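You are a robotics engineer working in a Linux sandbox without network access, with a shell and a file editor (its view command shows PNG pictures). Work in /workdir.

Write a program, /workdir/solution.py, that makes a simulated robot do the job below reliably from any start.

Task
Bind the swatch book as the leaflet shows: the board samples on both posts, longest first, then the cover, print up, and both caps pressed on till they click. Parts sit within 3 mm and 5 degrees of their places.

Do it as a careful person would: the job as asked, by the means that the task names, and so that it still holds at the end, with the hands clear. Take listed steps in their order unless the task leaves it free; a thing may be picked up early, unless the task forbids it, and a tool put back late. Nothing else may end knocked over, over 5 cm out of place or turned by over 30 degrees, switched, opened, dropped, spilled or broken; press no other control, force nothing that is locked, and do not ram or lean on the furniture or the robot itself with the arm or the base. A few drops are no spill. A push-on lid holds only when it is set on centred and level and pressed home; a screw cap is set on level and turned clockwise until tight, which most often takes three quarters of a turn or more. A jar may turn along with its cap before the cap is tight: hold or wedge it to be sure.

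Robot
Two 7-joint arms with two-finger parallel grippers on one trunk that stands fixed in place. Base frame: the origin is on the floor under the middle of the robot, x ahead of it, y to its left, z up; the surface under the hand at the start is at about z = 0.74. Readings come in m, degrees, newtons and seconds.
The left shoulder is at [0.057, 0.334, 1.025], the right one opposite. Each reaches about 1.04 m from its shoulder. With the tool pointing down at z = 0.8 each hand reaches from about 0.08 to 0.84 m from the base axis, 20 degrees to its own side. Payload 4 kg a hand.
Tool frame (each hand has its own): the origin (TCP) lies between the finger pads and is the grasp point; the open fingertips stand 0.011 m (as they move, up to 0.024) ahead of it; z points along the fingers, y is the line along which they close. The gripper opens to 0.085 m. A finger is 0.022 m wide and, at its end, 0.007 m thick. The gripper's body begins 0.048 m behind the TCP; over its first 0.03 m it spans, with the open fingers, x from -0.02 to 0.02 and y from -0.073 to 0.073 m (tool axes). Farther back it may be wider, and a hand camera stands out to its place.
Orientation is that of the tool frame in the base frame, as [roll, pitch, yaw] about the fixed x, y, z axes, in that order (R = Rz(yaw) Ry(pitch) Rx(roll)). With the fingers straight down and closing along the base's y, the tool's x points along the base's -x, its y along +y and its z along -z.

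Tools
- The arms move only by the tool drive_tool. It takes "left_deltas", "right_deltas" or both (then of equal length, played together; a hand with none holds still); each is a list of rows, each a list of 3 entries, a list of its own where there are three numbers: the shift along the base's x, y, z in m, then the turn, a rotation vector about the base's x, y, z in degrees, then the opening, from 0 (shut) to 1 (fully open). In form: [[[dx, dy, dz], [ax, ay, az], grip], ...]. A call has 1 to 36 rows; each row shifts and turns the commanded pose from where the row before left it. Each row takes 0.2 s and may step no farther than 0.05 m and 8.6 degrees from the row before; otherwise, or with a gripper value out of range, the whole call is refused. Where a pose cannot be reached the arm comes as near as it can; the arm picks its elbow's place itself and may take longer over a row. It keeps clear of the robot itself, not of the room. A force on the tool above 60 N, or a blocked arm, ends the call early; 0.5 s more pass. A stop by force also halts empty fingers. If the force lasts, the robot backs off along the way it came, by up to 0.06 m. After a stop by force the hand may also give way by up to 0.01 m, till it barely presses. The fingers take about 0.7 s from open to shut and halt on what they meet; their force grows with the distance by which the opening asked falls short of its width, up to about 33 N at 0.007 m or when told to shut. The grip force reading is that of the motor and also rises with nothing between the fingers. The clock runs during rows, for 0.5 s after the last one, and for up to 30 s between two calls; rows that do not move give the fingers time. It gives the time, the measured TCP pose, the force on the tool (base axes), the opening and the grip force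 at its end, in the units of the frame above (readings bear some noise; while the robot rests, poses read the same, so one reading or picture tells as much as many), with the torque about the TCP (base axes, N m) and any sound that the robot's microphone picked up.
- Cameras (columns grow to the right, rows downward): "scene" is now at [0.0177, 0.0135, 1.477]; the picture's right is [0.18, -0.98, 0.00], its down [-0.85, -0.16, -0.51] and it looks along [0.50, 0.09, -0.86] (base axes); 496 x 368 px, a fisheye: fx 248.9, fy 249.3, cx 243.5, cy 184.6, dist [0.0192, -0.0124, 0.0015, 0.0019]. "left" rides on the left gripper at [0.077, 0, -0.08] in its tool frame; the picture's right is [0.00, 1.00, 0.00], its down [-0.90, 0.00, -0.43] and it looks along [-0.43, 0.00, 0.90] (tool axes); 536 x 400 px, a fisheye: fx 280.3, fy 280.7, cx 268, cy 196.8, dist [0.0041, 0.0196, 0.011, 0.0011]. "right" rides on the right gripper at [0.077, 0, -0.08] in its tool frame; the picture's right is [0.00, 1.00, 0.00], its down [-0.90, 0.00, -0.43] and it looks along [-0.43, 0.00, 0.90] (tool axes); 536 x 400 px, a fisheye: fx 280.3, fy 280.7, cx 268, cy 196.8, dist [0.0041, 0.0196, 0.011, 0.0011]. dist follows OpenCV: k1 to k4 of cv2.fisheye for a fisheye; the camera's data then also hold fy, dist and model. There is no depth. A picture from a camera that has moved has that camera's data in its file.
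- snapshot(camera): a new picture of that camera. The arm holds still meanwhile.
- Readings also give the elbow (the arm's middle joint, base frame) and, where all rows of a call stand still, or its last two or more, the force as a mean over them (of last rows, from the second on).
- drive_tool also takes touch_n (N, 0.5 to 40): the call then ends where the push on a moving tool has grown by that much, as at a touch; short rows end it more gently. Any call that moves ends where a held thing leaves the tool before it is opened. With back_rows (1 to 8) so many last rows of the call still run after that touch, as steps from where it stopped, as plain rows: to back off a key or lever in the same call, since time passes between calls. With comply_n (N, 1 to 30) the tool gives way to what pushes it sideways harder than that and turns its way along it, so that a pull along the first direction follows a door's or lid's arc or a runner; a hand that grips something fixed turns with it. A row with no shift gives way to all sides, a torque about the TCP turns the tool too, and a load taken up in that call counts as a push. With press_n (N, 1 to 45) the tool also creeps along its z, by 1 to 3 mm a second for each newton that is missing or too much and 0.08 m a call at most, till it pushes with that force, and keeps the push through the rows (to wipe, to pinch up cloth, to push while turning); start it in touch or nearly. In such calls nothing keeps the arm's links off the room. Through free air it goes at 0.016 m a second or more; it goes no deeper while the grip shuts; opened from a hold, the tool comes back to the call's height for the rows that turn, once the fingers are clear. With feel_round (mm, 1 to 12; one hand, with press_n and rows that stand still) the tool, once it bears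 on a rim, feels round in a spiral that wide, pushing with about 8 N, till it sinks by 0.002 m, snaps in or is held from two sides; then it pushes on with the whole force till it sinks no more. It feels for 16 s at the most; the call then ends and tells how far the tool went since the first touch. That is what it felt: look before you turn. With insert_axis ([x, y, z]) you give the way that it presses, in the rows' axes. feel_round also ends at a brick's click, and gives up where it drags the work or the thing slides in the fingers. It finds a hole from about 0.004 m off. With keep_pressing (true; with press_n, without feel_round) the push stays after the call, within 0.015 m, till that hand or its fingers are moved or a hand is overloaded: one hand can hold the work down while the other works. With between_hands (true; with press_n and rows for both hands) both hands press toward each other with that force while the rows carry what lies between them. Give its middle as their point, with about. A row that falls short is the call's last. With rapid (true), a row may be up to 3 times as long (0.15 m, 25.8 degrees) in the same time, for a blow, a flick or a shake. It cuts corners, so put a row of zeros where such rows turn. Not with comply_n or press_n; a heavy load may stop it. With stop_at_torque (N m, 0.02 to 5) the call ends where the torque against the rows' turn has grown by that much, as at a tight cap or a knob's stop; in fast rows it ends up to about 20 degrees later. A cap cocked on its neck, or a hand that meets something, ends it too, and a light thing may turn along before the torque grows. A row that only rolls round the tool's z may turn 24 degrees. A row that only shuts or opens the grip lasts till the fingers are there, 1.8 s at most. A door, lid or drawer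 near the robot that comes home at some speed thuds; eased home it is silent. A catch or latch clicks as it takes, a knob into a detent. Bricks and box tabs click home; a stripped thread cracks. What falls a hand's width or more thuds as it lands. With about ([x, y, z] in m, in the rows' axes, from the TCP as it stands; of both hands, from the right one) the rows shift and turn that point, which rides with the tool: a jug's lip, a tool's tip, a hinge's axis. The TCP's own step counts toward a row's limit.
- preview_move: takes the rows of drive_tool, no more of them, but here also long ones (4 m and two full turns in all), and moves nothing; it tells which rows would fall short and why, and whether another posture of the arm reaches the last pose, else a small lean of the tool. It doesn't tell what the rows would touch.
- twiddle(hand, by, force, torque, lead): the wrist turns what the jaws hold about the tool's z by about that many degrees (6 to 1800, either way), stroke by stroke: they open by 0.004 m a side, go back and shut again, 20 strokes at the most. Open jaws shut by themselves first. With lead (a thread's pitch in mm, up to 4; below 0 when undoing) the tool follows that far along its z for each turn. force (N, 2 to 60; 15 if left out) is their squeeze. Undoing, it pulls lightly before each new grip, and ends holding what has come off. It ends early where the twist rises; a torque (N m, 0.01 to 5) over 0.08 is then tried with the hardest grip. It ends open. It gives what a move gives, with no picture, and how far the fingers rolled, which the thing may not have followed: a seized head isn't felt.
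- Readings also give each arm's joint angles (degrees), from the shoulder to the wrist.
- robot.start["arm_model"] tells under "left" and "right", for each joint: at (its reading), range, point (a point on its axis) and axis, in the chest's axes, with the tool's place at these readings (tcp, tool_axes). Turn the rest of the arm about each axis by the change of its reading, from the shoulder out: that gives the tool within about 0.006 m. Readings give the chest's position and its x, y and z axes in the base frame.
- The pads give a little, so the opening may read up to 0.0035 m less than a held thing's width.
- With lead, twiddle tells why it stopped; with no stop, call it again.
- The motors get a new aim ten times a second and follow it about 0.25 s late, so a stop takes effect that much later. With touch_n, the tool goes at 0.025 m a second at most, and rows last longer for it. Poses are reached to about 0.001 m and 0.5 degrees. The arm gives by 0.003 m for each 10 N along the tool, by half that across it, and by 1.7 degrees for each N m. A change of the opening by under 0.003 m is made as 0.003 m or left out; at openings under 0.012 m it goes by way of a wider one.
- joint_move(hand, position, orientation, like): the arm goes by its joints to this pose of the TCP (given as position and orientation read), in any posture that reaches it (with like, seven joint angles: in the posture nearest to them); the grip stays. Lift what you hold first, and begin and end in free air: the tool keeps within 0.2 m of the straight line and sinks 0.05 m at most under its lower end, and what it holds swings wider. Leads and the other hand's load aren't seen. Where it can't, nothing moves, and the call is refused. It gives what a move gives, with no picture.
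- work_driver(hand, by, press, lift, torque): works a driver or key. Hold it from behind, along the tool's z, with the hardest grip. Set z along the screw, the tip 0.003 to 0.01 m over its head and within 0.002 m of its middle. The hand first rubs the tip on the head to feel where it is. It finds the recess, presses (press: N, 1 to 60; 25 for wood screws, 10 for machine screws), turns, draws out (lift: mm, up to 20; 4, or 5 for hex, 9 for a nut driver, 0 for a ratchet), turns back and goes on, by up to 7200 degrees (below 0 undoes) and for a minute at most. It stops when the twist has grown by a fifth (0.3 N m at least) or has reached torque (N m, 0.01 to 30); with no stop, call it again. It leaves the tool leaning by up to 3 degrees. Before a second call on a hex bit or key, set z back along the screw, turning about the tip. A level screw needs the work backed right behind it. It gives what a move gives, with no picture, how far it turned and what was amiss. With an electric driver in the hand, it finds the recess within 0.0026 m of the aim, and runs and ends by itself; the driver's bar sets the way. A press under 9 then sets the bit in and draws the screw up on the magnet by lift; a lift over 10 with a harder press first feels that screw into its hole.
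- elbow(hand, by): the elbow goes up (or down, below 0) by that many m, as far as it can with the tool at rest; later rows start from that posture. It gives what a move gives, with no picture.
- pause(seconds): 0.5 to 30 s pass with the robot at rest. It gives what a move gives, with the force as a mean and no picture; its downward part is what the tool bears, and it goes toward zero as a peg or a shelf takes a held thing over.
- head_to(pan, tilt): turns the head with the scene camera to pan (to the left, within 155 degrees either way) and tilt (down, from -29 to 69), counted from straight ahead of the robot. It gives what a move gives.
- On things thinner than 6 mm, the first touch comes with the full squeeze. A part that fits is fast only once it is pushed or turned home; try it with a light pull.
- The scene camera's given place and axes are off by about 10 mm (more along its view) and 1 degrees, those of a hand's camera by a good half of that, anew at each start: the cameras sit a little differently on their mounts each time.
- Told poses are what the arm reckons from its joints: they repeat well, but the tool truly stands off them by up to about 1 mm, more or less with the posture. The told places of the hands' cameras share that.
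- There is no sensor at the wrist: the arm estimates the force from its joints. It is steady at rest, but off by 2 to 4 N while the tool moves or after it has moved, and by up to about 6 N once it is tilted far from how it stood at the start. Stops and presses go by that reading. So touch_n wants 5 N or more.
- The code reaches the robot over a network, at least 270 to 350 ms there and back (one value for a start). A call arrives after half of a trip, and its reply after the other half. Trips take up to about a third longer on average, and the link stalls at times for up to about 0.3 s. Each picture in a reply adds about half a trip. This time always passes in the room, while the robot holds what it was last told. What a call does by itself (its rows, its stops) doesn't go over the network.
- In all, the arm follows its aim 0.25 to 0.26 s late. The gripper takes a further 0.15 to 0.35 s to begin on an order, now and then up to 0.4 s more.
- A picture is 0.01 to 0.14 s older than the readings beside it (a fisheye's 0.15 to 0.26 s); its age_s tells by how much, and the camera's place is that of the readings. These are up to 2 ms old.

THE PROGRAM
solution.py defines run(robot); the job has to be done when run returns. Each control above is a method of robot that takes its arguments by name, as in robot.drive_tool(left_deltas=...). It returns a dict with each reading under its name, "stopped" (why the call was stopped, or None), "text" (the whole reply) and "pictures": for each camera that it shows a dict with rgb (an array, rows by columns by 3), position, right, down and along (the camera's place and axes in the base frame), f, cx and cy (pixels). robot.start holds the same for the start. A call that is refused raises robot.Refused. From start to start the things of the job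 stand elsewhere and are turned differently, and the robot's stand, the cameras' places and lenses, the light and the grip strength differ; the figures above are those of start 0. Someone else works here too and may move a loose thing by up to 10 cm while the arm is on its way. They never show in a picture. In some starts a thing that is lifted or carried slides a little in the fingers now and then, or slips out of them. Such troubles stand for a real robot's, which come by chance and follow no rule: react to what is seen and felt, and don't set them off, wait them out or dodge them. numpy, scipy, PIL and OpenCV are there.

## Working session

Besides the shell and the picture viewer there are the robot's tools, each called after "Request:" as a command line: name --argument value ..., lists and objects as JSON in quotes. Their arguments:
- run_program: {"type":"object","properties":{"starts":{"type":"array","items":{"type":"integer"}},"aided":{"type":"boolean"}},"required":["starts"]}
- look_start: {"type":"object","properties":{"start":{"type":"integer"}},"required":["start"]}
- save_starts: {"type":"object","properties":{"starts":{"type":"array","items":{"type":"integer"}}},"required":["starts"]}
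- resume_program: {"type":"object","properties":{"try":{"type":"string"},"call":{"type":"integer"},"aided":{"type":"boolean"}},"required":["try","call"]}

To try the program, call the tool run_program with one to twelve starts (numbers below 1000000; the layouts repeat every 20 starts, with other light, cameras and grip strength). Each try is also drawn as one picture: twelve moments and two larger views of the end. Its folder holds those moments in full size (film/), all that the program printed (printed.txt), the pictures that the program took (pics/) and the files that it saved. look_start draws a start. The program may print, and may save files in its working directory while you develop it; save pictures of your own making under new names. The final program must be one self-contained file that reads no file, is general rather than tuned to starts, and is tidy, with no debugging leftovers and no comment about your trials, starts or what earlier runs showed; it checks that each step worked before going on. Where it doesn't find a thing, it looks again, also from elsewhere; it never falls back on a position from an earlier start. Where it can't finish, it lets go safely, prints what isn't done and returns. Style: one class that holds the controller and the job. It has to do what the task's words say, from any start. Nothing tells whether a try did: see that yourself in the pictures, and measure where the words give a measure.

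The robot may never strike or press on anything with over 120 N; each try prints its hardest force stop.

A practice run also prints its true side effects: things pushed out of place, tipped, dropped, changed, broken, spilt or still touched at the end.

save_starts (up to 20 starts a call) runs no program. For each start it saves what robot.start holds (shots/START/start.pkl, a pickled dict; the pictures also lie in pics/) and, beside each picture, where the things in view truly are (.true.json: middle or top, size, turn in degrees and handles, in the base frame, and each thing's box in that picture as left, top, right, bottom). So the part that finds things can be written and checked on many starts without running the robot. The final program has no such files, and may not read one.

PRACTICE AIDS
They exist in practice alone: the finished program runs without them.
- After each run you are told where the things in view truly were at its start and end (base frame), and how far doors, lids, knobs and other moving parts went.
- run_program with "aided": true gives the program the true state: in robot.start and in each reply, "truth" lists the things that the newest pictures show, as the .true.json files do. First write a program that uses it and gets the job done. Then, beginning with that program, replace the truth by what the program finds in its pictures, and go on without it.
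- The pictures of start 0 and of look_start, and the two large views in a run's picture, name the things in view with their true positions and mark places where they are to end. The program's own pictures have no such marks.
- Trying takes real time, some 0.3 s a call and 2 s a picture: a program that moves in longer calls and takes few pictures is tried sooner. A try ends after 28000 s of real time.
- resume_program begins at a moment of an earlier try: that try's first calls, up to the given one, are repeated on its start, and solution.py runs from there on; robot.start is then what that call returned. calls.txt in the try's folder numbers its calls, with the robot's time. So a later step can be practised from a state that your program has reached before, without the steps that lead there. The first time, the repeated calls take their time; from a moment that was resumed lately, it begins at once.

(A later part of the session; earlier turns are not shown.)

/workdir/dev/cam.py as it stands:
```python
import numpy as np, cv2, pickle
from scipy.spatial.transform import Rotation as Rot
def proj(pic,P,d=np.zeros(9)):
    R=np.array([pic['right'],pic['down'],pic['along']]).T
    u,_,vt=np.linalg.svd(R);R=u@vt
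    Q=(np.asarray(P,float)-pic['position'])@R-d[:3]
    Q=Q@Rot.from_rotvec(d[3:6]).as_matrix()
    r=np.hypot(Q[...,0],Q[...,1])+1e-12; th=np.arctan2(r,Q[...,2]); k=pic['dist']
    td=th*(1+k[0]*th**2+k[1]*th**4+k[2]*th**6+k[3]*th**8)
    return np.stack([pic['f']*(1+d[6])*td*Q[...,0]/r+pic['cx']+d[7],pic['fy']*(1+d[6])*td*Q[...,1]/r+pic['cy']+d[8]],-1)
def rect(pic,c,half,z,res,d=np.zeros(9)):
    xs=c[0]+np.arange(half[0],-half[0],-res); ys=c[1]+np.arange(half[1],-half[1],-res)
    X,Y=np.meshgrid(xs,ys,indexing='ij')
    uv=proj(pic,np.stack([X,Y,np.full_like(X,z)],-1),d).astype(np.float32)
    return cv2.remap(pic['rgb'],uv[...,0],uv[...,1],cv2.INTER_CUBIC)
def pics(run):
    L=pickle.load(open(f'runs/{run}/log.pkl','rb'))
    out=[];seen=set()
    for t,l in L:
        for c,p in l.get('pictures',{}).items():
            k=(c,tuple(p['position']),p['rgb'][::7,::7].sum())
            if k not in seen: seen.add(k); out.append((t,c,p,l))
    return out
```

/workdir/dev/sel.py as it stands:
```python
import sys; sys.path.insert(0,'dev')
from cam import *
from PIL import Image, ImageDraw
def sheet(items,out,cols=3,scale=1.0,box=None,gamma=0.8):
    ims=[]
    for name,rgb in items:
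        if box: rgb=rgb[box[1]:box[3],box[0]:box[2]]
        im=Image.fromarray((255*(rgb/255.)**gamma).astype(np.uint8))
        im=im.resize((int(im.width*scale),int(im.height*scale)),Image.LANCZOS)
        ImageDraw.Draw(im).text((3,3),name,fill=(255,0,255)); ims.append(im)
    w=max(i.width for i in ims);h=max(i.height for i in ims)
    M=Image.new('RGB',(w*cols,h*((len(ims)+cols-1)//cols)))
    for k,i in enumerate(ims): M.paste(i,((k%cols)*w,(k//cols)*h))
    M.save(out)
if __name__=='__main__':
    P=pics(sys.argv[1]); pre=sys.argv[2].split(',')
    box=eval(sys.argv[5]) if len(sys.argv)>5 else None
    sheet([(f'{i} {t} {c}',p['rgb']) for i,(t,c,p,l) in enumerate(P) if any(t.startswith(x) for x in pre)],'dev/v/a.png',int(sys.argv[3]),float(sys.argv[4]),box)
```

```bash
cd /workdir; sed -n 1,420p dev/p2_job.py
```

```text
# ---------------------------------------------------------------- the job

SIDES = {"left": 1, "right": -1}
SHOULDER = np.array([0.057, 0.334])
REACH = 0.70
RESTING_JOINTS = {"left": [14, 12, 30, 104, -6, 66, -71], "right": [-12, 11, -1, 103, 0, 66, 101]}
WORKING_YAW = 270
TRAVEL_RISE = 0.100
BOARD_GAP, BOARD_GRIP, CAP_GAP = 0.062, 0.049, 0.030
TOUCH = 6
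TRIES = 5
ZERO = [0.0, 0.0, 0.0]


def resting(hand):
    return pointing((0.40, 0.42 * SIDES[hand], 1.02), WORKING_YAW)


def stretch(hand, pose):
    return norm(pose[:2, 3] - SHOULDER * [1, SIDES[hand]])


def looking_at(point, yaw, pitch, distance):
    """The tool pose whose camera has the point at this distance, in the open part of its picture."""
    tool = pointing(point, yaw, pitch)
    return frame(point - apply(tool @ MOUNT, (0, -0.1 * distance, distance))) @ tool


def lowest_tip(tool, gap):
    tips = [(x, y, finger_reach(gap)) for x in (-0.011, 0.011) for y in (-gap / 2, gap / 2)]
    return apply(tool, tips)[:, 2].min()


class Binder:
    def __init__(self, robot):
        self.robot = robot
        self.reading = robot.start
        self.gaps = dict.fromkeys(SIDES, FULL_GAP)
        self.errors = {camera: np.zeros(9) for camera in (*SIDES, "scene")}
        self.hand = None
        self.held = None
        self.mat = None
        self.places = {}
        self.bound = []
        self.capped = []
        self.clicked = False

    # ------------------------------------------------------------ moving and looking

    def tool(self, hand=None):
        hand = hand or self.hand
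        axes = Rotation.from_euler("xyz", self.reading[hand + "_orientation"], degrees=True)
        return frame(self.reading[hand + "_position"], axes.as_matrix())

    def gap(self, hand=None):
        return self.reading[(hand or self.hand) + "_finger_gap"]

    def rows(self, poses, step, degrees=8, hand=None):
        path = [self.tool(hand)]
        for pose in poses:
            path += between(path[-1], pose, step, degrees)
        opening = self.gaps[hand or self.hand] / FULL_GAP
        return [[(b - a)[:3, 3].tolist(), turn_between(a, b).tolist(), opening] for a, b in zip(path, path[1:])]

    def still(self, count, hand=None):
        return [[ZERO, ZERO, self.gaps[hand or self.hand] / FULL_GAP]] * count

    def drive(self, rows, hand=None, **options):
        """Play the rows; False if something stopped them."""
        for first in range(0, len(rows), 36):
            self.reading = self.robot.drive_tool(**{f"{hand or self.hand}_deltas": rows[first:first + 36]}, **options)
            self.clicked |= any(sound in self.reading["text"] for sound in ("snap", "click"))
            if self.reading["stopped"] or "out of reach" in self.reading["text"]:
                return False
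        return True

    def move(self, *poses, within=0.002, hand=None):
        """Go through free air, and make up for what is left over; True on arrival."""
        for _ in range(3):
            if not self.drive(self.rows(poses, 0.03 if self.held else 0.04, hand=hand) + self.still(1, hand), hand):
                return False
            poses = poses[-1:]
            if close(self.tool(hand), poses[0], within, 1):
                break
        return close(self.tool(hand), poses[0], 0.003, 2)

    def feel_to(self, pose, step=0.005):
        """Go slowly to the pose or to a touch; gives how far short of it the tool is."""
        self.drive(self.rows([pose], step), touch_n=TOUCH)
        return norm((pose - self.tool())[:3, 3])

    def clear_of_table(self, pose):
        return at_height(pose, max(pose[2, 3], self.table() + TRAVEL_RISE))

    def travel(self, pose, hand=None):
        """Go up, across and down to a pose."""
        here = self.tool(hand)
        way = [self.clear_of_table(end) for end in (here, pose) if self.clear_of_table(end)[2, 3] > end[2, 3] + 0.002]
        return self.move(*way, pose, hand=hand)

    def lift(self):
        return self.move(self.clear_of_table(self.tool()))

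    def reaches(self, *poses):
        reply = self.robot.preview_move(**{self.hand + "_deltas": self.rows(poses, 0.2, 30)})
        return "would fall short" not in reply["text"]

    def set_gap(self, gap):
        self.gaps[self.hand] = gap
        self.drive(self.still(1))

    def use(self, hand):
        """Work with this hand from now on, with the other one out of the way."""
        if self.hand not in (None, hand):
            self.travel(resting(self.hand))
        self.hand = hand

    def use_nearer(self, pose, to_book=False):
        """Take the hand that suits a place and, if need be, also reaches the book."""
        ends = [pose, self.places[BACK]] if to_book and BACK in self.places else [pose]
        self.use(min(SIDES, key=lambda hand: stretch(hand, pose) - 0.12 * (hand == self.hand)
                     + 10 * max(0, max(stretch(hand, end) for end in ends) - REACH)))

    def look(self, camera=None):
        camera = camera or self.hand
        picture = self.robot.snapshot(camera=camera)["pictures"][camera]
        return make_view(picture, self.errors[camera], self.gap(camera) if camera in SIDES else None)

    # ------------------------------------------------------------ where things are

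    def table(self):
        return TABLE_HEIGHT if self.mat is None else self.mat[2, 3]

    def mat_top(self):
        return self.table() + MAT.thickness

    def floor(self, point):
        """The height of the mat or the table under a point."""
        inside = (abs(apply(inv(self.mat), point)[:2]) < (MAT.length / 2, MAT.width / 2)).all()
        return self.mat_top() if inside else self.table()

    def rise(self, part):
        """How high a part's underside lies in the book."""
        return 0.0 if part is BACK else BACK.thickness + sum(board.thickness for board in BOARDS[:BOARDS.index(part)])

    def seat(self, part):
        return self.places[BACK] @ shift(z=self.rise(part))

    def cap_seat(self, post):
        return self.places[BACK] @ shift(post, 0, self.rise(COVER) + COVER.thickness + 0.001 + CAP.thickness / 2)

    def stack_boxes(self):
        return [solid(board, self.seat(board)) for board in self.bound] + self.cap_boxes()

    def cap_boxes(self):
        return [solid(CAP, self.cap_seat(post) @ shift(z=-CAP.thickness / 2)) for post in self.capped]

    def held_boxes(self, view):
        if not self.held or view.gap is None:
            return []
        part = self.held.part
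        return [solid(part, view.tool @ self.held.pose @ shift(z=-CAP.thickness / 2 * (part is CAP)))]

    def find(self, part, view):
        """Find a loose board or the book in a view, first where it was last; notes its place."""
        shown = self.bound[-1] if part is BACK and self.bound else part
        rise = self.rise(shown) if part is BACK else BATTEN_HEIGHT
        blockers = self.held_boxes(view)
        found = None
        if part in self.places:
            last = self.places[part] @ shift(z=rise * (part is BACK))
            found = refit(shown, last, view, blockers + (self.cap_boxes() if part is BACK else []))
        if not found:
            middle = at_height(self.mat, self.mat_top() + rise + shown.thickness)[:3, 3]
            found = search(shown, view, middle, 0.48, blockers + [leaflet_box(self.mat @ shift(y=0.02))])
        if found and part is BACK and shown is COVER and part in self.places and found.pose[:3, 0] @ last[:3, 0] < 0:
            found.pose = found.pose @ turn(z=180)
        if found:
            self.places[part] = level(found.pose, self.mat_top()) if part is BACK else found.pose
        return found

    def confirm_book(self, view):
        """Sharpen the book's place on the edges of its back; False if they aren't there."""
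        book = self.places[BACK]
        found = fit(BACK, book, [view], 0.002, rise=0.0005, blockers=self.held_boxes(view) + self.stack_boxes())
        if found.edges < 0.75 or found.seen < 0.08 or not close(found.pose, book, 0.003, 3):
            return False
        self.places[BACK] = level(found.pose, self.mat_top())
        return True

    def views_of_mat(self):
        """Views from above all along the mat, the nearest places first, then from other sides."""
        stations = [self.mat @ shift(x, -0.02, MAT.thickness) for x in (0, -0.27, 0.27)]
        stations.sort(key=lambda station: norm((station - self.tool())[:2, 3]))
        for yaw, distance in ((WORKING_YAW, 0.33), (150, 0.38)):
            for station in stations:
                if not self.held:
                    self.use_nearer(station)
                if stretch(self.hand, station) < REACH:
                    self.travel(looking_at(station[:3, 3], yaw, 0, distance))
                    yield self.look()
        self.travel(resting(self.hand))
        yield self.look("scene")

    def seek(self, part):
        if not any(self.find(part, view) for view in self.views_of_mat()):
            raise RuntimeError(f"the {part.name} is nowhere to be seen")

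    # ------------------------------------------------------------ getting ready

    def get_ready(self):
        for hand, side in SIDES.items():
            self.move(frame((0.38, 0.38 * side, 1.08), self.tool(hand)[:3, :3]), hand=hand)
        for hand in SIDES:
            angles = Rotation.from_matrix(resting(hand)[:3, :3]).as_euler("xyz", degrees=True)
            try:
                self.reading = self.robot.joint_move(hand=hand, position=resting(hand)[:3, 3].tolist(),
                                                     orientation=angles.tolist(), like=RESTING_JOINTS[hand])
            except self.robot.Refused:
                self.move(resting(hand), hand=hand)

    def survey(self):
        view = self.look("scene")
        self.mat = search_mat(view)
        for pan, tilt in ((0, 60), (25, 55), (-25, 55), (0, 45)):
            if self.mat is None:
                self.reading = self.robot.head_to(pan=pan, tilt=tilt)
                view = self.look("scene")
                self.mat = search_mat(view)
        if self.mat is None:
            raise RuntimeError("the mat is nowhere to be seen")
        for part in (BACK, *BOARDS):
            self.find(part, view)

    def measure_table(self, view):
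        """Touch a bare spot of the mat lightly, to learn its height."""
        self.gaps[self.hand] = 0
        for spot in bare_spots(view, self.mat)[:200:40]:
            touching = pointing(spot + [0, 0, finger_reach(0)], yaw_of(self.tool()))
            if self.travel(self.clear_of_table(touching)) and self.feel_to(shift(z=0.012) @ touching) < 0.003:
                short = self.feel_to(shift(z=-0.012) @ touching, 0.001)
                height = self.tool()[2, 3] - finger_reach(0)
                if short > 0.002:
                    self.lift()
                    self.mat = at_height(self.mat, height - MAT.thickness)
                    return
        raise RuntimeError("the mat's height couldn't be felt")

    def calibrate_camera(self, hand):
        """Learn how the hand's camera truly sits, from the parts on its side as seen from all round."""
        self.use(hand)
        target = apply(self.mat, (-0.2 * SIDES[hand], 0, MAT.thickness))
        for _ in range(2):
            self.gaps[hand] = FULL_GAP
            views, sightings, first = [], [], {}
            for yaw, pitch in ((300, 20), (225, -20), (160, 10), (90, -5), (WORKING_YAW, -10)):
                self.travel(looking_at(target, yaw, pitch, 0.29))
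                views.append(self.look())
            self.measure_table(views[-1])
            for view in views:
                for part in (BACK, *BOARDS):
                    if part in self.places and unit(eye(view) - self.places[part][:3, 3])[2] < 0.6:
                        continue
                    found = self.find(part, view)
                    if found and found.seen > 0.5 and lean(found.pose) < 2:
                        rest = level(found.pose, self.mat_top() + BATTEN_HEIGHT * (part is not BACK))
                        if close(first.setdefault(part, rest), rest, 0.03, 4):
                            sightings.append((part, first[part], found.traces[0]))
            if len(sightings) >= 8:
                error, agreed = calibrate(sightings)
                if agreed > 0.85:
                    self.errors[hand][:] = error
                    found = fit(MAT, self.mat, views, 0.03, rise=0.0003)
                    if found.edges > 0.5:
                        self.mat = level(found.pose, self.table())
                    return
        raise RuntimeError(f"the {hand} camera's pictures don't agree with each other")

    # ------------------------------------------------------------ carrying

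    def grasp(self, part, pose):
        """Shut on a part that lies at this pose, and lift it; True if it came along."""
        self.held = SimpleNamespace(part=part, pose=inv(self.tool()) @ pose, taken=self.tool())
        self.set_gap(0 if part is CAP else BOARD_GRIP)
        if self.holding():
            self.lift()
        return self.holding()

    def holding(self):
        """Whether the part is still between the fingers; if not, they open and withdraw."""
        if self.held and not self.gaps[self.hand] + 0.0015 < self.gap() < self.held.part.width + 0.005:
            self.release()
        return self.held is not None

    def release(self):
        part, self.held = self.held.part, None
        self.set_gap(CAP_GAP if part is CAP else BOARD_GAP)
        self.move(self.tool() @ shift(z=-0.02), self.clear_of_table(self.tool() @ shift(z=-0.02)))

    def measure_hold(self, view):
        """Measure how the part sits in the fingers, where it may have slid or swung."""
        part, last = self.held.part, self.held.pose
        pivot = (0, 0, finger_reach(self.gap()) - 0.005)
        guesses = [last] + [about(pivot, turn(y=swing)) @ shift(x, 0, z) @ last
                            for swing in (0, 10, -10, 22, 35) for x, z in ((0, 0.003), (0.01, 0), (-0.01, 0))]
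        for guess in guesses:
            found = fit(part, view.tool @ guess, [view], 0.003 if part is CAP else 0.005,
                        rise=0.001 if part is CAP else 0.005, tilt=3 if part is CAP else 8)
            if found.edges > 0.8 and found.rims > 0.5:
                self.held.pose = inv(view.tool) @ found.pose
                return True
        return False

    def put_back(self):
        """Set the part down where it was taken from."""
        if self.travel(self.clear_of_table(self.held.taken)) and self.holding():
            self.feel_to(shift(z=0.001) @ self.held.taken)
        if self.held:
            self.release()

    def beside_book(self):
        """A tool pose from which the camera sees the book past what the hand holds."""
        book = self.places[BACK]
        poses = [at_height(book @ shift(0.03, way * 0.065) @ FINGERS_DOWN, self.table() + TRAVEL_RISE) for way in (1, -1)]
        return min(poses, key=lambda pose: norm((pose - self.tool())[:2, 3]) + 10 * max(0, stretch(self.hand, pose) - REACH)
                   + 10 * max(0, apply(inv(self.mat), pose[:3, 3])[1] - 0.14))

    def tool_for(self, target):
        """The tool pose that brings the held part to the target; a cap may be turned any way round its axis."""
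        hold = self.held.pose
        if self.held.part is CAP:
            hold = hold @ turn(z=-heading(FINGERS_DOWN @ hold))
        return target @ inv(hold)

    def line_up(self, above):
        """Bring the held part to a pose just over the posts, given in the book's frame."""
        doubted = False
        for _ in range(TRIES):
            last = self.places[BACK]
            self.travel(self.beside_book())
            if not self.holding():
                return False
            view = self.look()
            if not self.measure_hold(view):
                return False
            if not self.find(BACK, view):
                self.seek(BACK)
                continue
            if not close(self.places[BACK], last, 0.02, 10):
                continue
            hover = self.tool_for(self.places[BACK] @ above @ shift(z=0.009))
            self.move(frame(self.tool()[:3, 3], hover[:3, :3]), at_height(hover, max(hover[2, 3], self.tool()[2, 3])), hover)
            if not self.holding():
                return False
            view = self.look()
            self.measure_hold(view)
            if self.confirm_book(view) or doubted:
                return self.move(self.tool_for(self.places[BACK] @ above), within=0.0006) and self.holding()
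            doubted = True
        return False

    # ------------------------------------------------------------ boards

    def inspect(self, board):
        """Bring a hand over a board and measure it from close by; gives that view."""
        for _ in range(TRIES):
            if board not in self.places:
                self.seek(board)
            last = self.places[board]
            self.use_nearer(last, to_book=True)
            self.gaps[self.hand] = BOARD_GAP
            self.travel(at_height(level(last) @ FINGERS_DOWN, self.table() + TRAVEL_RISE))
            view = self.look()
            if not self.find(board, view):
                del self.places[board]
            elif close(self.places[board], last, 0.015, 15):
                return view
        raise RuntimeError(f"the {board.name} couldn't be measured")

    def pick_board(self, board):
        """Take a board by its long edges, between the holes."""
        pose = self.places[board]
        grip = pose @ shift(z=finger_reach(board.width) - 0.002) @ FINGERS_DOWN
        grip = shift(z=max(0, self.floor(pose[:3, 3]) + 0.0002 - lowest_tip(grip, board.width))) @ grip
        if self.move(self.clear_of_table(grip)) and self.feel_to(grip) < 0.0025:
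            found = refit(board, pose, self.look())
            if found and close(found.pose, pose, 0.004, 4):
                return self.grasp(board, found.pose)
        self.lift()
        return False

    def on_posts(self, pose):
        """Whether both holes of a board at this pose are round the posts."""
        holes = apply(inv(self.places[BACK]) @ pose, [(post, 0, 0) for post in POSTS])
        return norm(holes[:, :2] - [(post, 0) for post in POSTS], axis=1).max() < 0.0035 and holes[:, 2].max() < POST_TOP - 0.004

    def thread(self, board):
        """Lower the held board over the posts, and let go with the fingertips just above the stack."""
        for _ in range(3):
            if not self.line_up(shift(z=POST_TOP + 0.002)):
                break
            seated = self.tool_for(self.seat(board))
            stack_top = self.seat(board)[2, 3]
            self.feel_to(at_height(self.tool(), seated[2, 3] + max(0.0008, stack_top + 0.0015 - lowest_tip(seated, board.width))))
            self.places[board] = self.seat(board)
            if not self.holding():
                return
            if self.measure_hold(self.look()) and self.on_posts(self.tool() @ self.held.pose):
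                self.release()
                return
            self.lift()
        if self.holding():
            self.put_back()

    def tamp(self, board):
        """Push a board that hangs on the posts down between them."""
        self.set_gap(0)
        down = self.seat(board) @ shift(z=board.thickness + finger_reach(0) + 0.0005) @ FINGERS_DOWN
```

```bash
cd /workdir; sed -n 420,900p dev/p2_job.py; cat dev/p3_dev.py
```

```text
        down = self.seat(board) @ shift(z=board.thickness + finger_reach(0) + 0.0005) @ FINGERS_DOWN
        if self.move(self.clear_of_table(down)):
            self.feel_to(down)
        self.lift()

    def bind(self, board):
        for _ in range(2 * TRIES):
            view = self.inspect(board)
            pose = self.places[board]
            if BACK not in self.places:
                self.seek(BACK)
            elif not self.on_posts(pose):
                if self.pick_board(board):
                    self.thread(board)
            elif close(pose, self.seat(board), 0.003, 3):
                self.bound.append(board)
                self.confirm_book(view)
                return
            else:
                self.tamp(board)
        raise RuntimeError(f"the {board.name} wouldn't go onto the posts")

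    # ------------------------------------------------------------ caps

    def caps_in(self, view):
        """The places of the loose caps in a view, the nearest first."""
        blockers = self.stack_boxes()
        middle = at_height(self.mat, self.mat_top() + CAP.thickness / 2)[:3, 3]
        places = []
        for spot in cap_spots(view, middle, 0.5, blockers):
            if apply(inv(self.mat), spot)[1] < MAT.width / 2 + 0.07 and unit(eye(view) - spot)[2] > 0.55:
                found = fit_cap(spot, [view], blockers)
                if found.edges > 0.85 and found.seen > 0.6:
                    places.append(found.pose[:3, 3])
        return sorted(places, key=lambda place: norm(place - view.tool[:3, 3]))

    def inspect_cap(self, place):
        """Measure the cap at about this place from two sides; gives its pose and the last view, or None."""
        self.use_nearer(frame(place), to_book=True)
        self.gaps[self.hand] = CAP_GAP
        for _ in range(2):
            x, y, _ = apply(inv(self.mat), place)
            views = []
            for along, across in ((0.085, -0.075 * np.sign(y)), (0.0, 0.0)):
                position = apply(self.mat, (x + along, min(y + across, 0.14), TRAVEL_RISE))
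                self.travel(pointing(position, WORKING_YAW))
                views.append(self.look())
            places = sorted(self.caps_in(views[-1]), key=lambda other: norm(other - place))
            if not places:
                return None
            moved, place = norm((places[0] - place)[:2]), places[0]
            found = fit_cap(place, views, self.stack_boxes())
            if moved < 0.03 and found.edges > 0.75 and abs(found.pose[2, 3] - self.mat_top() - 0.01) < 0.016:
                return found.pose, views[0]
        return None

    def seek_cap(self):
        last = self.places.pop(CAP, None)
        result = None if last is None else self.inspect_cap(last[:3, 3])
        if result:
            return result
        for view in self.views_of_mat():
            for place in self.caps_in(view):
                result = self.inspect_cap(place)
                if result:
                    return result
        raise RuntimeError("a cap is nowhere to be seen")

    def room(self, tool, gap, others=()):
        """How far the gripper at this pose stays from the table, mat, book, leaflet and other caps, less a margin."""
        skin = apply(tool, gripper_skin(gap))
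        book = self.places[BACK]
        gaps = [skin[:, 2].min() - self.table() - 0.0015,
                distance_to(solid(MAT, self.mat), skin) - 0.002,
                distance_to(solid(BACK, book, self.rise(COVER)), skin) - 0.003,
                distance_to(solid(COVER, book, POST_TOP + 0.008), skin) - 0.003,
                distance_to(leaflet_box(self.mat), skin) - 0.005]
        return min(gaps + [norm(skin - other, axis=1).min() - 0.014 for other in others])

    def cap_grips(self, cap, others):
        """Tool poses that take a cap, those with room first, and of them those that best bring it upright."""
        options = []
        for yaw in range(5, 360, 5):
            across = abs(pointing(ZERO, yaw)[:3, 1] @ cap[:3, 2])
            if 0.1 < across < 0.98 or lean(cap) % 174 < 6 and yaw % 15:
                continue
            for pitch in range(-30, 61, 5 if 6 < lean(cap) < 60 else 15):
                tool = pointing(cap[:3, 3], yaw, pitch)
                askew = lean(FINGERS_DOWN @ inv(tool) @ cap)
                left = self.best_pitch(inv(tool) @ cap)[1]
                cost = 20 * (askew > 8) + max(left - 12, 0) + 0.15 * abs(pitch) + 0.02 * abs(yaw - WORKING_YAW) + askew / 10
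                for offset in (0, 0.004, -0.004):
                    options.append((cost + 2 * bool(offset), tool @ shift(offset, 0, 0.004 - finger_reach(CAP.width))))
        ranked = []
        for cost, tool in sorted(options, key=lambda option: option[0]):
            room = self.room(tool, CAP_GAP, others)
            if room > 0:
                yield tool
            elif room > -0.003:
                ranked.append((-room, tool))
        yield from (tool for _, tool in sorted(ranked, key=lambda option: option[0]))

    @staticmethod
    def best_pitch(hold):
        """The tool's pitch at which a cap so held is set down upright or else on its side, and how far it then leans."""
        leans = {pitch: lean(pointing(ZERO, 0, pitch) @ hold) for pitch in range(-30, 61, 5)}
        pitch = min(leans, key=leans.get)
        if leans[pitch] > 30:
            pitch = min(leans, key=lambda pitch: abs(leans[pitch] - 90) + abs(pitch) / 100)
        return pitch, leans[pitch]

    def pick_cap(self, cap, view):
        others = [place for place in self.caps_in(view) if norm(place - cap[:3, 3]) > 0.012]
        for grip, _ in zip(self.cap_grips(cap, others), range(40)):
            before = grip @ shift(z=-0.025)
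            if self.reaches(self.clear_of_table(before), before, grip):
                break
        else:
            raise RuntimeError("a cap lies where the fingers can't take it")
        if self.travel(self.clear_of_table(before)):
            self.feel_to(before)
            if self.move(before, within=0.001) and self.feel_to(grip, 0.004) < 0.002:
                return self.grasp(CAP, cap)
        self.lift()
        return False

    def turn_cap(self, view):
        """Set the held cap down on a bare spot, as much nearer to upright as the wrist allows."""
        self.measure_hold(self.look())
        pitch, tilt = self.best_pitch(self.held.pose)
        depth = CAP.thickness / 2 * abs(np.cos(np.radians(tilt))) + CAP.width / 2 * np.sin(np.radians(tilt))
        yaws = (WORKING_YAW,) if abs(pitch) < 20 else (180 - 90 * SIDES[self.hand] * np.sign(pitch), 180, WORKING_YAW)
        spots = [spot for spot in bare_spots(view, self.mat) if stretch(self.hand, frame(spot)) < REACH - 0.1]
        spots.sort(key=lambda spot: abs(apply(inv(self.mat), spot)[1] + 0.06) + 0.3 * norm(spot - eye(view)))
        for yaw in yaws:
            previews = 0
            for spot in spots[::3]:
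                tool = pointing(ZERO, yaw, pitch)
                tool = frame(spot + [0, 0, depth + 0.0005] - apply(tool, self.held.pose[:3, 3])) @ tool
                tool = shift(z=max(0, self.mat_top() + 0.002 - lowest_tip(tool, CAP_GAP))) @ tool
                if previews > 5 or self.room(shift(z=0.002) @ tool, CAP_GAP) < 0:
                    continue
                previews += 1
                if self.reaches(self.clear_of_table(tool), tool):
                    self.places[CAP] = tool @ self.held.pose
                    if self.travel(shift(z=0.025) @ tool) and self.holding():
                        self.feel_to(tool, 0.003)
                        self.release()
                    elif self.holding():
                        self.put_back()
                    return
        self.put_back()

    def set_cap(self, post):
        """Set the held cap onto a post and let go; True if the post went into it."""
        for _ in range(3):
            if not self.line_up(shift(post, 0, POST_TOP + CAP.thickness / 2 + 0.003)):
                break
            self.clicked = False
            home = at_height(self.tool(), self.tool_for(self.cap_seat(post))[2, 3])
            self.feel_to(home, 0.002)
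            if self.holding() and self.tool()[2, 3] > home[2, 3] + 0.005:
                self.drive(self.still(5), press_n=10, feel_round=4)
            self.places[CAP] = self.cap_seat(post)
            if not self.holding():
                return False
            if self.tool()[2, 3] < home[2, 3] + 0.005:
                self.release()
                return True
            self.lift()
        if self.holding():
            self.put_back()
        return False

    def cap_on(self, post):
        """Look whether a cap sits on this post."""
        for _ in range(TRIES):
            last = self.places[BACK]
            self.travel(at_height(last @ shift(post + 0.01) @ FINGERS_DOWN, self.table() + TRAVEL_RISE + 0.01))
            view = self.look()
            if not self.find(BACK, view):
                self.seek(BACK)
            elif close(self.places[BACK], last, 0.015, 10):
                self.confirm_book(view)
                found = fit(CAP, self.cap_seat(post), [view], 0.003, rise=0.002, tilt=3)
                return found.edges > 0.6 and close(found.pose, self.cap_seat(post), 0.005, 10)
        raise RuntimeError("the book couldn't be measured")

    def press_cap(self, post):
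        """Press the cap home with the shut fingertips, harder each time, till it clicks."""
        self.set_gap(0)
        on_top = self.cap_seat(post) @ shift(z=CAP.thickness / 2 + finger_reach(0)) @ FINGERS_DOWN
        self.move(shift(z=0.006) @ on_top, within=0.001)
        self.feel_to(shift(z=-0.004) @ on_top, 0.002)
        for force in (25, 45):
            if not self.clicked:
                self.drive(self.still(6), press_n=force)
        self.move(shift(z=0.02) @ on_top)
        self.set_gap(CAP_GAP)

    def fit_cap_on(self, post):
        for _ in range(2 * TRIES):
            cap, view = self.seek_cap()
            self.places[CAP] = cap
            if not self.pick_cap(cap, view):
                continue
            if lean(FINGERS_DOWN @ self.held.pose) > 8:
                self.turn_cap(view)
                continue
            self.set_cap(post)
            if self.cap_on(post):
                self.places.pop(CAP, None)
                self.capped.append(post)
                break
        else:
            raise RuntimeError("a cap wouldn't go onto its post")
        for _ in range(3):
            if not self.clicked:
                self.press_cap(post)
            if self.cap_on(post) and self.clicked:
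                return
        raise RuntimeError("a cap didn't click home")

    # ------------------------------------------------------------ the whole

    def work(self):
        steps = [(f"the {board.name} on the posts", self.bind, board) for board in BOARDS]
        steps += [(f"the {name} cap pressed home", self.fit_cap_on, post) for name, post in zip(("first", "second"), POSTS[::-1])]
        try:
            self.get_ready()
            self.survey()
            for hand in reversed(SIDES):
                self.calibrate_camera(hand)
            while steps:
                _, step, subject = steps[0]
                step(subject)
                steps.pop(0)
            print("The swatch book is bound.")
        except (RuntimeError, self.robot.Refused) as trouble:
            print(f"Stopped: {trouble}. Not done: {', '.join(step[0] for step in steps)}.")
            if self.held:
                self.put_back()
        if self.hand:
            self.travel(resting(self.hand))


def run(robot):
    Binder(robot).work()


# ======== development wrapper (not part of the final program)
import pickle, time, functools, traceback
np.set_printoptions(precision=1, suppress=True, linewidth=220)
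_say = print; _out = []
def print(*a):
    _out.append(' '.join(map(str, a)))
    if _out[-1].startswith(('The swatch', 'Stopped', 'Traceback')): _say(_out[-1])
def _p(pose):
    return f"{np.round(pose[:3,3]*1e3,1).tolist()} h{heading(pose):.1f} l{lean(pose):.1f}"
class Proxy:
    def __init__(s, robot):
        s.r = robot; s.start = robot.start; s.Refused = robot.Refused; s.log = [('start', {}, robot.start)]; s.t = 0; s.b = None
    def __getattr__(s, name):
        def call(**kw):
            try: out = getattr(s.r, name)(**kw)
            except s.Refused as e:
                print(f'  #{len(s.log)} {name} REFUSED {e}'); s.log.append((name, kw, str(e))); raise
            s.log.append((name, kw, out)); s.t = out.get('time', s.t)
            extra = [x[:170] for x in out.get('text', '').split('\n') if x and not x.startswith(('left_', 'right_', 'time', 'chest', 'head', 'left joints', 'right joints', 'taken', 'stops so far'))]
            if name in ('drive_tool', 'joint_move'):
                h = kw.get('hand') or ('left' if 'left_deltas' in kw else 'right')
                opts = {k: v for k, v in kw.items() if not k.endswith('deltas') and name == 'drive_tool'}
                print(f"  #{len(s.log)-1} t{s.t} {h[0]} {np.array(out[h+'_position'])*1e3} {np.array(out[h+'_orientation'])} F{np.array(out[h+'_wrist_force'])} gap {out[h+'_finger_gap']*1e3:.1f} J{[round(a) for a in out[h+'_joint angles']]}", opts or '', extra or '')
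            else: print(f"  #{len(s.log)-1} {name}", kw if name != 'preview_move' else '', extra or '')
            return out
        return call
def _show(a):
    if isinstance(a, Part): return a.name
    if isinstance(a, np.ndarray) and a.shape == (4, 4): return _p(a)
    if isinstance(a, np.ndarray): return str(a * 1e3)
    if isinstance(a, SimpleNamespace): return f"{_p(a.pose)} e{a.edges:.2f} r{a.rims:.2f} s{a.seen:.2f} m{a.miss:.2f}" if hasattr(a, 'miss') else 'view'
    if isinstance(a, (tuple, list)): return '(' + ', '.join(map(_show, a)) + ')'
    return str(a)
def _trace(name, enter=False):
    f = getattr(Binder, name)
    def g(self, *a, **k):
        if enter: print(f'> {name} {_show(a)}')
        r = f(self, *a, **k)
        x = ''
        if name == 'measure_hold' and self.held: x = _p(FINGERS_DOWN @ self.held.pose)
        if name in ('confirm_book', 'line_up'): x = _p(self.places[BACK])
        if name in ('measure_table', 'calibrate_camera', 'survey'): x = _p(self.mat)
        print(f'< {name} {_show(a)} = {_show(r)} {x}')
        return r
    setattr(Binder, name, g)
for _n in 'find confirm_book measure_hold measure_table survey pick_board line_up on_posts caps_in inspect_cap pick_cap set_cap cap_on'.split(): _trace(_n)
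for _n in 'bind seek put_back tamp turn_cap press_cap fit_cap_on calibrate_camera'.split(): _trace(_n, True)
_cal = calibrate
def calibrate(S):
    e, ok = _cal(S); print(f'< calibrate n{len(S)} t{e[:3]*1e3} r{np.round(np.degrees(e[3:6]),2).tolist()} f{e[6]*100:.2f}% c{e[7:9]} ok{ok:.3f}'); return e, ok
def run(robot):
    p = Proxy(robot)
    try: main(Binder(p))
    except Exception: print(traceback.format_exc())
    finally: pickle.dump(p.log, open('log.pkl', 'wb')); open('debug.txt', 'w').write('\n'.join(_out) + '\n')
def main(b): b.work()
```

```bash
cd /workdir; ls runs/008_start11; grep -v '^  #' runs/008_start11/debug.txt | cut -c1-220 | sed -n 1,400p | grep -v '^< find' | tail -90
```

```text
calls.txt
debug.txt
film
film.png
log.pkl
pics
printed.txt
solution.py
< line_up ([0.0, 0.0, 59.0] h0.0 l0.0) = True [449.1, 172.7, 747.9] h-89.9 l0.0
< measure_hold (view) = True [-1.0, -0.2, -20.2] h-0.4 l0.1
< on_posts ([448.5, 172.7, 784.3] h-89.9 l0.2) = True 
< on_posts ([450.0, 172.6, 781.6] h-89.9 l0.5) = True 
< confirm_book (view) = True [449.4, 172.6, 747.9] h-89.8 l0.0
< bind (grey chip sample) = None 
> bind (gold foil sample)
< on_posts ([398.0, -135.9, 755.0] h-93.1 l0.2) = False 
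< pick_board (gold foil sample) = True 
< measure_hold (view) = True [1.5, 0.5, -19.2] h-0.4 l0.2
< measure_hold (view) = True [1.5, 0.5, -19.1] h-0.4 l0.1
< confirm_book (view) = True [449.6, 173.4, 747.9] h-90.4 l0.0
< line_up ([0.0, 0.0, 59.0] h0.0 l0.0) = True [449.6, 173.4, 747.9] h-90.4 l0.0
< measure_hold (view) = True [1.4, 0.5, -19.1] h-0.4 l0.4
< on_posts ([449.9, 173.8, 788.8] h-90.5 l0.3) = True 
< on_posts ([450.2, 173.4, 785.4] h-89.8 l0.1) = True 
< confirm_book (view) = True [449.6, 172.8, 747.9] h-90.1 l0.0
< bind (gold foil sample) = None 
> bind (cover)
< on_posts ([287.6, 129.0, 755.5] h-89.7 l0.5) = False 
< pick_board (cover) = True 
< measure_hold (view) = True [-0.2, -0.2, -19.0] h-0.3 l0.7
< measure_hold (view) = True [-0.7, -0.2, -18.6] h-0.3 l0.7
< confirm_book (view) = True [449.8, 172.5, 747.9] h-90.2 l0.0
< line_up ([0.0, 0.0, 59.0] h0.0 l0.0) = True [449.8, 172.5, 747.9] h-90.2 l0.0
< measure_hold (view) = True [-0.1, -0.2, -19.1] h-0.2 l0.7
< on_posts ([449.6, 172.2, 793.2] h-90.2 l0.1) = True 
< on_posts ([449.8, 172.6, 788.9] h-89.3 l0.7) = True 
< confirm_book (view) = True [449.8, 172.9, 747.9] h-89.9 l0.0
< bind (cover) = None 
> fit_cap_on (0.028)
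< caps_in (view) = ([334.8  19.  753.6]) 
< caps_in (view) = ([334.8  20.3 755. ]) 
< inspect_cap ([334.8  19.  753.6]) = ([334.7, 19.9, 755.3] h0.0 l0.3, view) 
< caps_in (view) = ([334.9  19.5 756.2], [569.9 -95.9 749.3]) 
< pick_cap ([334.7, 19.9, 755.3] h0.0 l0.3, view) = True 
< measure_hold (view) = True [0.3, -0.2, -21.5] h90.1 l0.6
< measure_hold (view) = False [0.3, -0.2, -21.5] h90.1 l0.6
< confirm_book (view) = True [449.0, 172.8, 747.9] h-89.9 l0.0
< line_up ([28.0, 0.0, 67.5] h0.0 l0.0) = True [449.0, 172.8, 747.9] h-89.9 l0.0
< set_cap (0.028) = True 
< confirm_book (view) = False [450.1, 171.4, 747.9] h-89.4 l0.0
< cap_on (0.028) = True 
> press_cap (0.028)
< press_cap (0.028) = None 
< confirm_book (view) = False [450.3, 171.2, 747.9] h-89.5 l0.0
< cap_on (0.028) = True 
< fit_cap_on (0.028) = None 
> fit_cap_on (-0.028)
< caps_in (view) = () 
< caps_in (view) = () 
< caps_in (view) = ([567.9 -96.2 748.9]) 
< caps_in (view) = ([571.6 -97.1 744.9]) 
< inspect_cap ([567.9 -96.2 748.9]) = ([571.6, -96.5, 745.8] h179.4 l90.4, view) 
< caps_in (view) = ([571.3 -96.3 746.8]) 
< pick_cap ([571.6, -96.5, 745.8] h179.4 l90.4, view) = False 
< caps_in (view) = ([571.7 -97.5 745.2]) 
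< inspect_cap ([571.6 -96.5 745.8]) = ([571.6, -96.7, 746.2] h164.4 l90.5, view) 
< caps_in (view) = ([569.4 -96.2 746. ]) 
< pick_cap ([571.6, -96.7, 746.2] h164.4 l90.5, view) = True 
> turn_cap (view)
< measure_hold (view) = False [4.5, 0.4, -21.6] h-0.2 l135.6
< turn_cap (view) = None 
< caps_in (view) = () 
< inspect_cap ([ 346.  -137.2  757.4]) = None 
< caps_in (view) = ([ 350.9 -140.3  750.9]) 
< caps_in (view) = ([ 352.  -138.5  757. ]) 
< inspect_cap ([ 350.9 -140.3  750.9]) = ([352.3, -138.9, 756.3] h75.3 l89.0, view) 
< caps_in (view) = ([ 352.7 -138.9  756.3]) 
< pick_cap ([352.3, -138.9, 756.3] h75.3 l89.0, view) = True 
> turn_cap (view)
< measure_hold (view) = True [0.9, 0.5, -21.1] h178.7 l74.2
< turn_cap (view) = None 
< caps_in (view) = ([ 351.5 -214.4  754.3]) 
< inspect_cap ([ 351.2 -209.8  759.8]) = ([351.7, -214.4, 754.1] h-0.0 l1.0, view) 
< caps_in (view) = ([ 351.9 -214.3  754.2]) 
< pick_cap ([351.7, -214.4, 754.1] h-0.0 l1.0, view) = True 
< measure_hold (view) = True [0.1, 0.5, -21.2] h90.0 l0.2
< measure_hold (view) = True [-0.3, 0.5, -20.6] h90.0 l1.0
< confirm_book (view) = True [449.4, 173.4, 747.9] h-90.5 l0.0
< line_up ([-28.0, 0.0, 67.5] h0.0 l0.0) = True [449.4, 173.4, 747.9] h-90.5 l0.0
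< set_cap (-0.028) = True 
< confirm_book (view) = True [449.6, 173.3, 747.9] h-90.4 l0.0
< cap_on (-0.028) = True 
> press_cap (-0.028)
< press_cap (-0.028) = None 
< confirm_book (view) = True [450.2, 174.0, 747.9] h-90.2 l0.0
< cap_on (-0.028) = True 
< fit_cap_on (-0.028) = None 
The swatch book is bound.
```

```bash
cd /workdir; grep -v '^  #' runs/008_start1/debug.txt | cut -c1-220 | grep -v '^< find' | tail -80; cat dev/lg.py dev/replay.py dev/draw.py
```

```text
> bind (grey chip sample)
< on_posts ([395.7, 275.6, 755.1] h-87.1 l0.2) = False 
< pick_board (grey chip sample) = True 
< measure_hold (view) = True [0.3, 0.3, -19.1] h0.0 l0.5
< measure_hold (view) = True [0.5, 0.3, -19.2] h-0.0 l0.5
< confirm_book (view) = True [445.5, 71.8, 747.6] h-89.4 l0.0
< line_up ([0.0, 0.0, 59.0] h0.0 l0.0) = True [445.5, 71.8, 747.6] h-89.4 l0.0
< measure_hold (view) = True [0.8, 0.4, -19.1] h0.0 l0.1
< on_posts ([445.0, 71.3, 783.8] h-89.3 l0.7) = True 
< on_posts ([444.7, 71.5, 781.2] h-89.3 l0.3) = True 
< confirm_book (view) = True [445.7, 72.0, 747.6] h-90.0 l0.0
< bind (grey chip sample) = None 
> bind (gold foil sample)
< on_posts ([398.0, -236.9, 755.3] h-93.3 l0.1) = False 
< pick_board (gold foil sample) = True 
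< measure_hold (view) = True [1.3, 0.6, -19.9] h0.1 l0.3
< measure_hold (view) = True [1.1, 0.6, -19.8] h0.2 l0.3
< confirm_book (view) = True [446.2, 71.7, 747.6] h-89.6 l0.0
< line_up ([0.0, 0.0, 59.0] h0.0 l0.0) = True [446.2, 71.7, 747.6] h-89.6 l0.0
< measure_hold (view) = True [1.2, 0.6, -19.8] h0.2 l0.4
< on_posts ([446.2, 71.3, 787.9] h-89.5 l0.2) = True 
< on_posts ([445.8, 72.0, 785.1] h-89.7 l0.3) = True 
< confirm_book (view) = True [446.1, 72.0, 747.6] h-89.8 l0.0
< bind (gold foil sample) = None 
> bind (cover)
< on_posts ([287.7, 29.1, 754.5] h-90.3 l0.3) = False 
< pick_board (cover) = True 
< measure_hold (view) = True [1.6, 0.6, -19.4] h-0.1 l0.3
< measure_hold (view) = True [1.6, 0.7, -19.4] h-0.1 l0.5
< confirm_book (view) = True [446.4, 71.7, 747.6] h-89.6 l0.0
< line_up ([0.0, 0.0, 59.0] h0.0 l0.0) = True [446.4, 71.7, 747.6] h-89.6 l0.0
< measure_hold (view) = False [1.6, 0.7, -19.4] h-0.1 l0.5
< measure_hold (view) = True [1.7, 0.7, -19.4] h-0.1 l0.4
< measure_hold (view) = True [1.1, 0.6, -19.1] h-0.1 l0.5
< confirm_book (view) = True [446.6, 72.3, 747.6] h-89.9 l0.0
< line_up ([0.0, 0.0, 59.0] h0.0 l0.0) = True [446.6, 72.3, 747.6] h-89.9 l0.0
< measure_hold (view) = True [1.2, 0.6, -19.2] h-0.2 l0.6
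< on_posts ([446.3, 72.7, 792.8] h-89.8 l0.3) = True 
< on_posts ([446.2, 73.5, 788.3] h-89.9 l0.2) = True 
< confirm_book (view) = True [446.2, 72.2, 747.6] h-89.8 l0.0
< bind (cover) = None 
> fit_cap_on (0.028)
< caps_in (view) = ([346.7  64.1 757.5]) 
< caps_in (view) = ([346.6  63.6 755. ]) 
< inspect_cap ([346.7  64.1 757.5]) = ([346.9, 63.5, 754.8] h-0.0 l0.7, view) 
< caps_in (view) = ([347.2  63.4 755.1]) 
< pick_cap ([346.9, 63.5, 754.8] h-0.0 l0.7, view) = True 
< measure_hold (view) = True [-0.2, 0.7, -20.9] h90.0 l0.7
< measure_hold (view) = True [-0.3, 0.6, -20.7] h90.0 l0.6
< confirm_book (view) = True [445.9, 72.3, 747.6] h-89.7 l0.0
< line_up ([28.0, 0.0, 67.5] h0.0 l0.0) = True [445.9, 72.3, 747.6] h-89.7 l0.0
< set_cap (0.028) = True 
< confirm_book (view) = False [446.2, 73.6, 747.6] h-89.9 l0.0
< cap_on (0.028) = True 
> press_cap (0.028)
< press_cap (0.028) = None 
< confirm_book (view) = False [446.3, 74.1, 747.6] h-89.8 l0.0
< cap_on (0.028) = True 
< fit_cap_on (0.028) = None 
> fit_cap_on (-0.028)
< caps_in (view) = () 
< caps_in (view) = () 
< caps_in (view) = ([ 555.3 -151.9  752.7]) 
< caps_in (view) = ([ 554.2 -151.9  754.1]) 
< inspect_cap ([ 555.3 -151.9  752.7]) = ([554.2, -151.9, 754.5] h0.0 l0.7, view) 
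< caps_in (view) = ([ 553.9 -152.2  755.3]) 
< pick_cap ([554.2, -151.9, 754.5] h0.0 l0.7, view) = True 
< measure_hold (view) = True [0.2, 0.6, -20.1] h15.3 l1.4
< measure_hold (view) = True [0.4, 0.6, -20.5] h15.3 l1.9
< confirm_book (view) = True [446.3, 72.4, 747.6] h-89.9 l0.0
< line_up ([-28.0, 0.0, 67.5] h0.0 l0.0) = True [446.3, 72.4, 747.6] h-89.9 l0.0
< set_cap (-0.028) = True 
< confirm_book (view) = True [446.2, 72.6, 747.6] h-90.0 l0.0
< cap_on (-0.028) = True 
> press_cap (-0.028)
< press_cap (-0.028) = None 
< confirm_book (view) = True [447.2, 73.5, 747.6] h-89.7 l0.0
< cap_on (-0.028) = True 
< fit_cap_on (-0.028) = None 
The swatch book is bound.
import sys,pickle; sys.path.insert(0,'dev')
from sel import sheet
def log(run): 
    import glob
    return pickle.load(open(glob.glob(f'runs/{run}*/log.pkl')[0] if not glob.glob(f'runs/{run}/log.pkl') else f'runs/{run}/log.pkl','rb'))
def shots(run):
    out=[];last=None
    for i,(n,kw,r) in enumerate(log(run)):
        if isinstance(r,dict) and 'left_position' in r: last=r
        if n=='snapshot': out.append((i,kw['camera'],r['pictures'][kw['camera']],last,r))
    return out
if __name__=='__main__':
    a,b=map(int,sys.argv[2].split('-')); box=eval(sys.argv[5]) if len(sys.argv)>5 else None
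    sheet([(f'#{i} {c}',p['rgb']) for i,c,p,l,r in shots(sys.argv[1]) if a<=i<=b],'dev/v/a.png',int(sys.argv[3]),float(sys.argv[4]),box)
import sys,pickle,time; sys.path.insert(0,'dev'); sys.path.insert(0,'.')
import lg, solution as S
class Done(BaseException): pass
class Fake:
    class Refused(Exception): pass
    def __init__(s,L): s.L=L; s.i=0; s.start=L[0][2]
    def __getattr__(s,name):
        def call(**kw):
            if s.i+1>=len(s.L): raise Done('end of log')
            if name=='drive_tool' and s.L[s.i+1][0]=='snapshot': return s.last
            s.i+=1
            while name=='snapshot' and s.i+1<len(s.L) and s.L[s.i][0]!=name: s.i+=1
            if s.L[s.i][0]!=name: raise Done(f'diverged at {s.i}: {name}')
            r=s.L[s.i][2]
            if name in('drive_tool','joint_move'): s.last=r
            if isinstance(r,str): raise s.Refused(r)
            return r
        return call
def replay(run,upto=None):
    L=lg.log(run); b=S.Binder(S.Proxy(Fake(L[:upto+1] if upto else L))); S._out.clear()
    try: b.work()
    except Done as e: S._out.append(str(e))
    return b
if __name__=='__main__':
    replay(sys.argv[1],int(sys.argv[2]) if len(sys.argv)>2 else None); print('\n'.join(S._out))
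import sys; sys.path.insert(0,'dev')
from p1_vision import *
from cam import pics
from sel import sheet
def canvas(view,k=3,gain=1.6):
    return cv2.resize(np.clip(view.rgb*gain,0,255).astype(np.uint8),None,fx=k,fy=k,interpolation=cv2.INTER_CUBIC)
def dots(im,uv,col,k=3,r=1):
    for u in np.atleast_2d(uv):
        if np.all(abs(u)<3000): cv2.circle(im,tuple(int(x) for x in np.round(((u+0.5)*k-0.5)*4)),r*4,col,-1,cv2.LINE_AA,2)
def drawpart(im,view,part,pose,col=(255,0,255),k=3):
    p,t,w,h=outline(part,pose,view); dots(im,project(view,apply(pose,p)),col,k)
def drawbox(im,view,b,col=(0,255,255),k=3):
    pose,lo,hi=b
    C=np.array([[ (lo,hi)[i][0],(lo,hi)[j][1],(lo,hi)[l][2]] for i in(0,1) for j in(0,1) for l in(0,1)])
    for a in range(8):
        for bit in(1,2,4):
            if not a&bit:
                P=np.linspace(C[a],C[a|bit],10); uv=(project(view,apply(pose,P))+.5)*k-.5
                cv2.polylines(im,[uv.astype(np.int32)],False,col,1,cv2.LINE_AA)
def drawfit(im,f,view,k=3):
    for e in f.traces:
        if e.view is view:
            dots(im,e.spots[e.found],(0,255,0),k); dots(im,e.spots[~e.found],(255,0,0),k)
def save(im,name='dev/v/a.png'): cv2.imwrite(name,im[...,::-1])
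```

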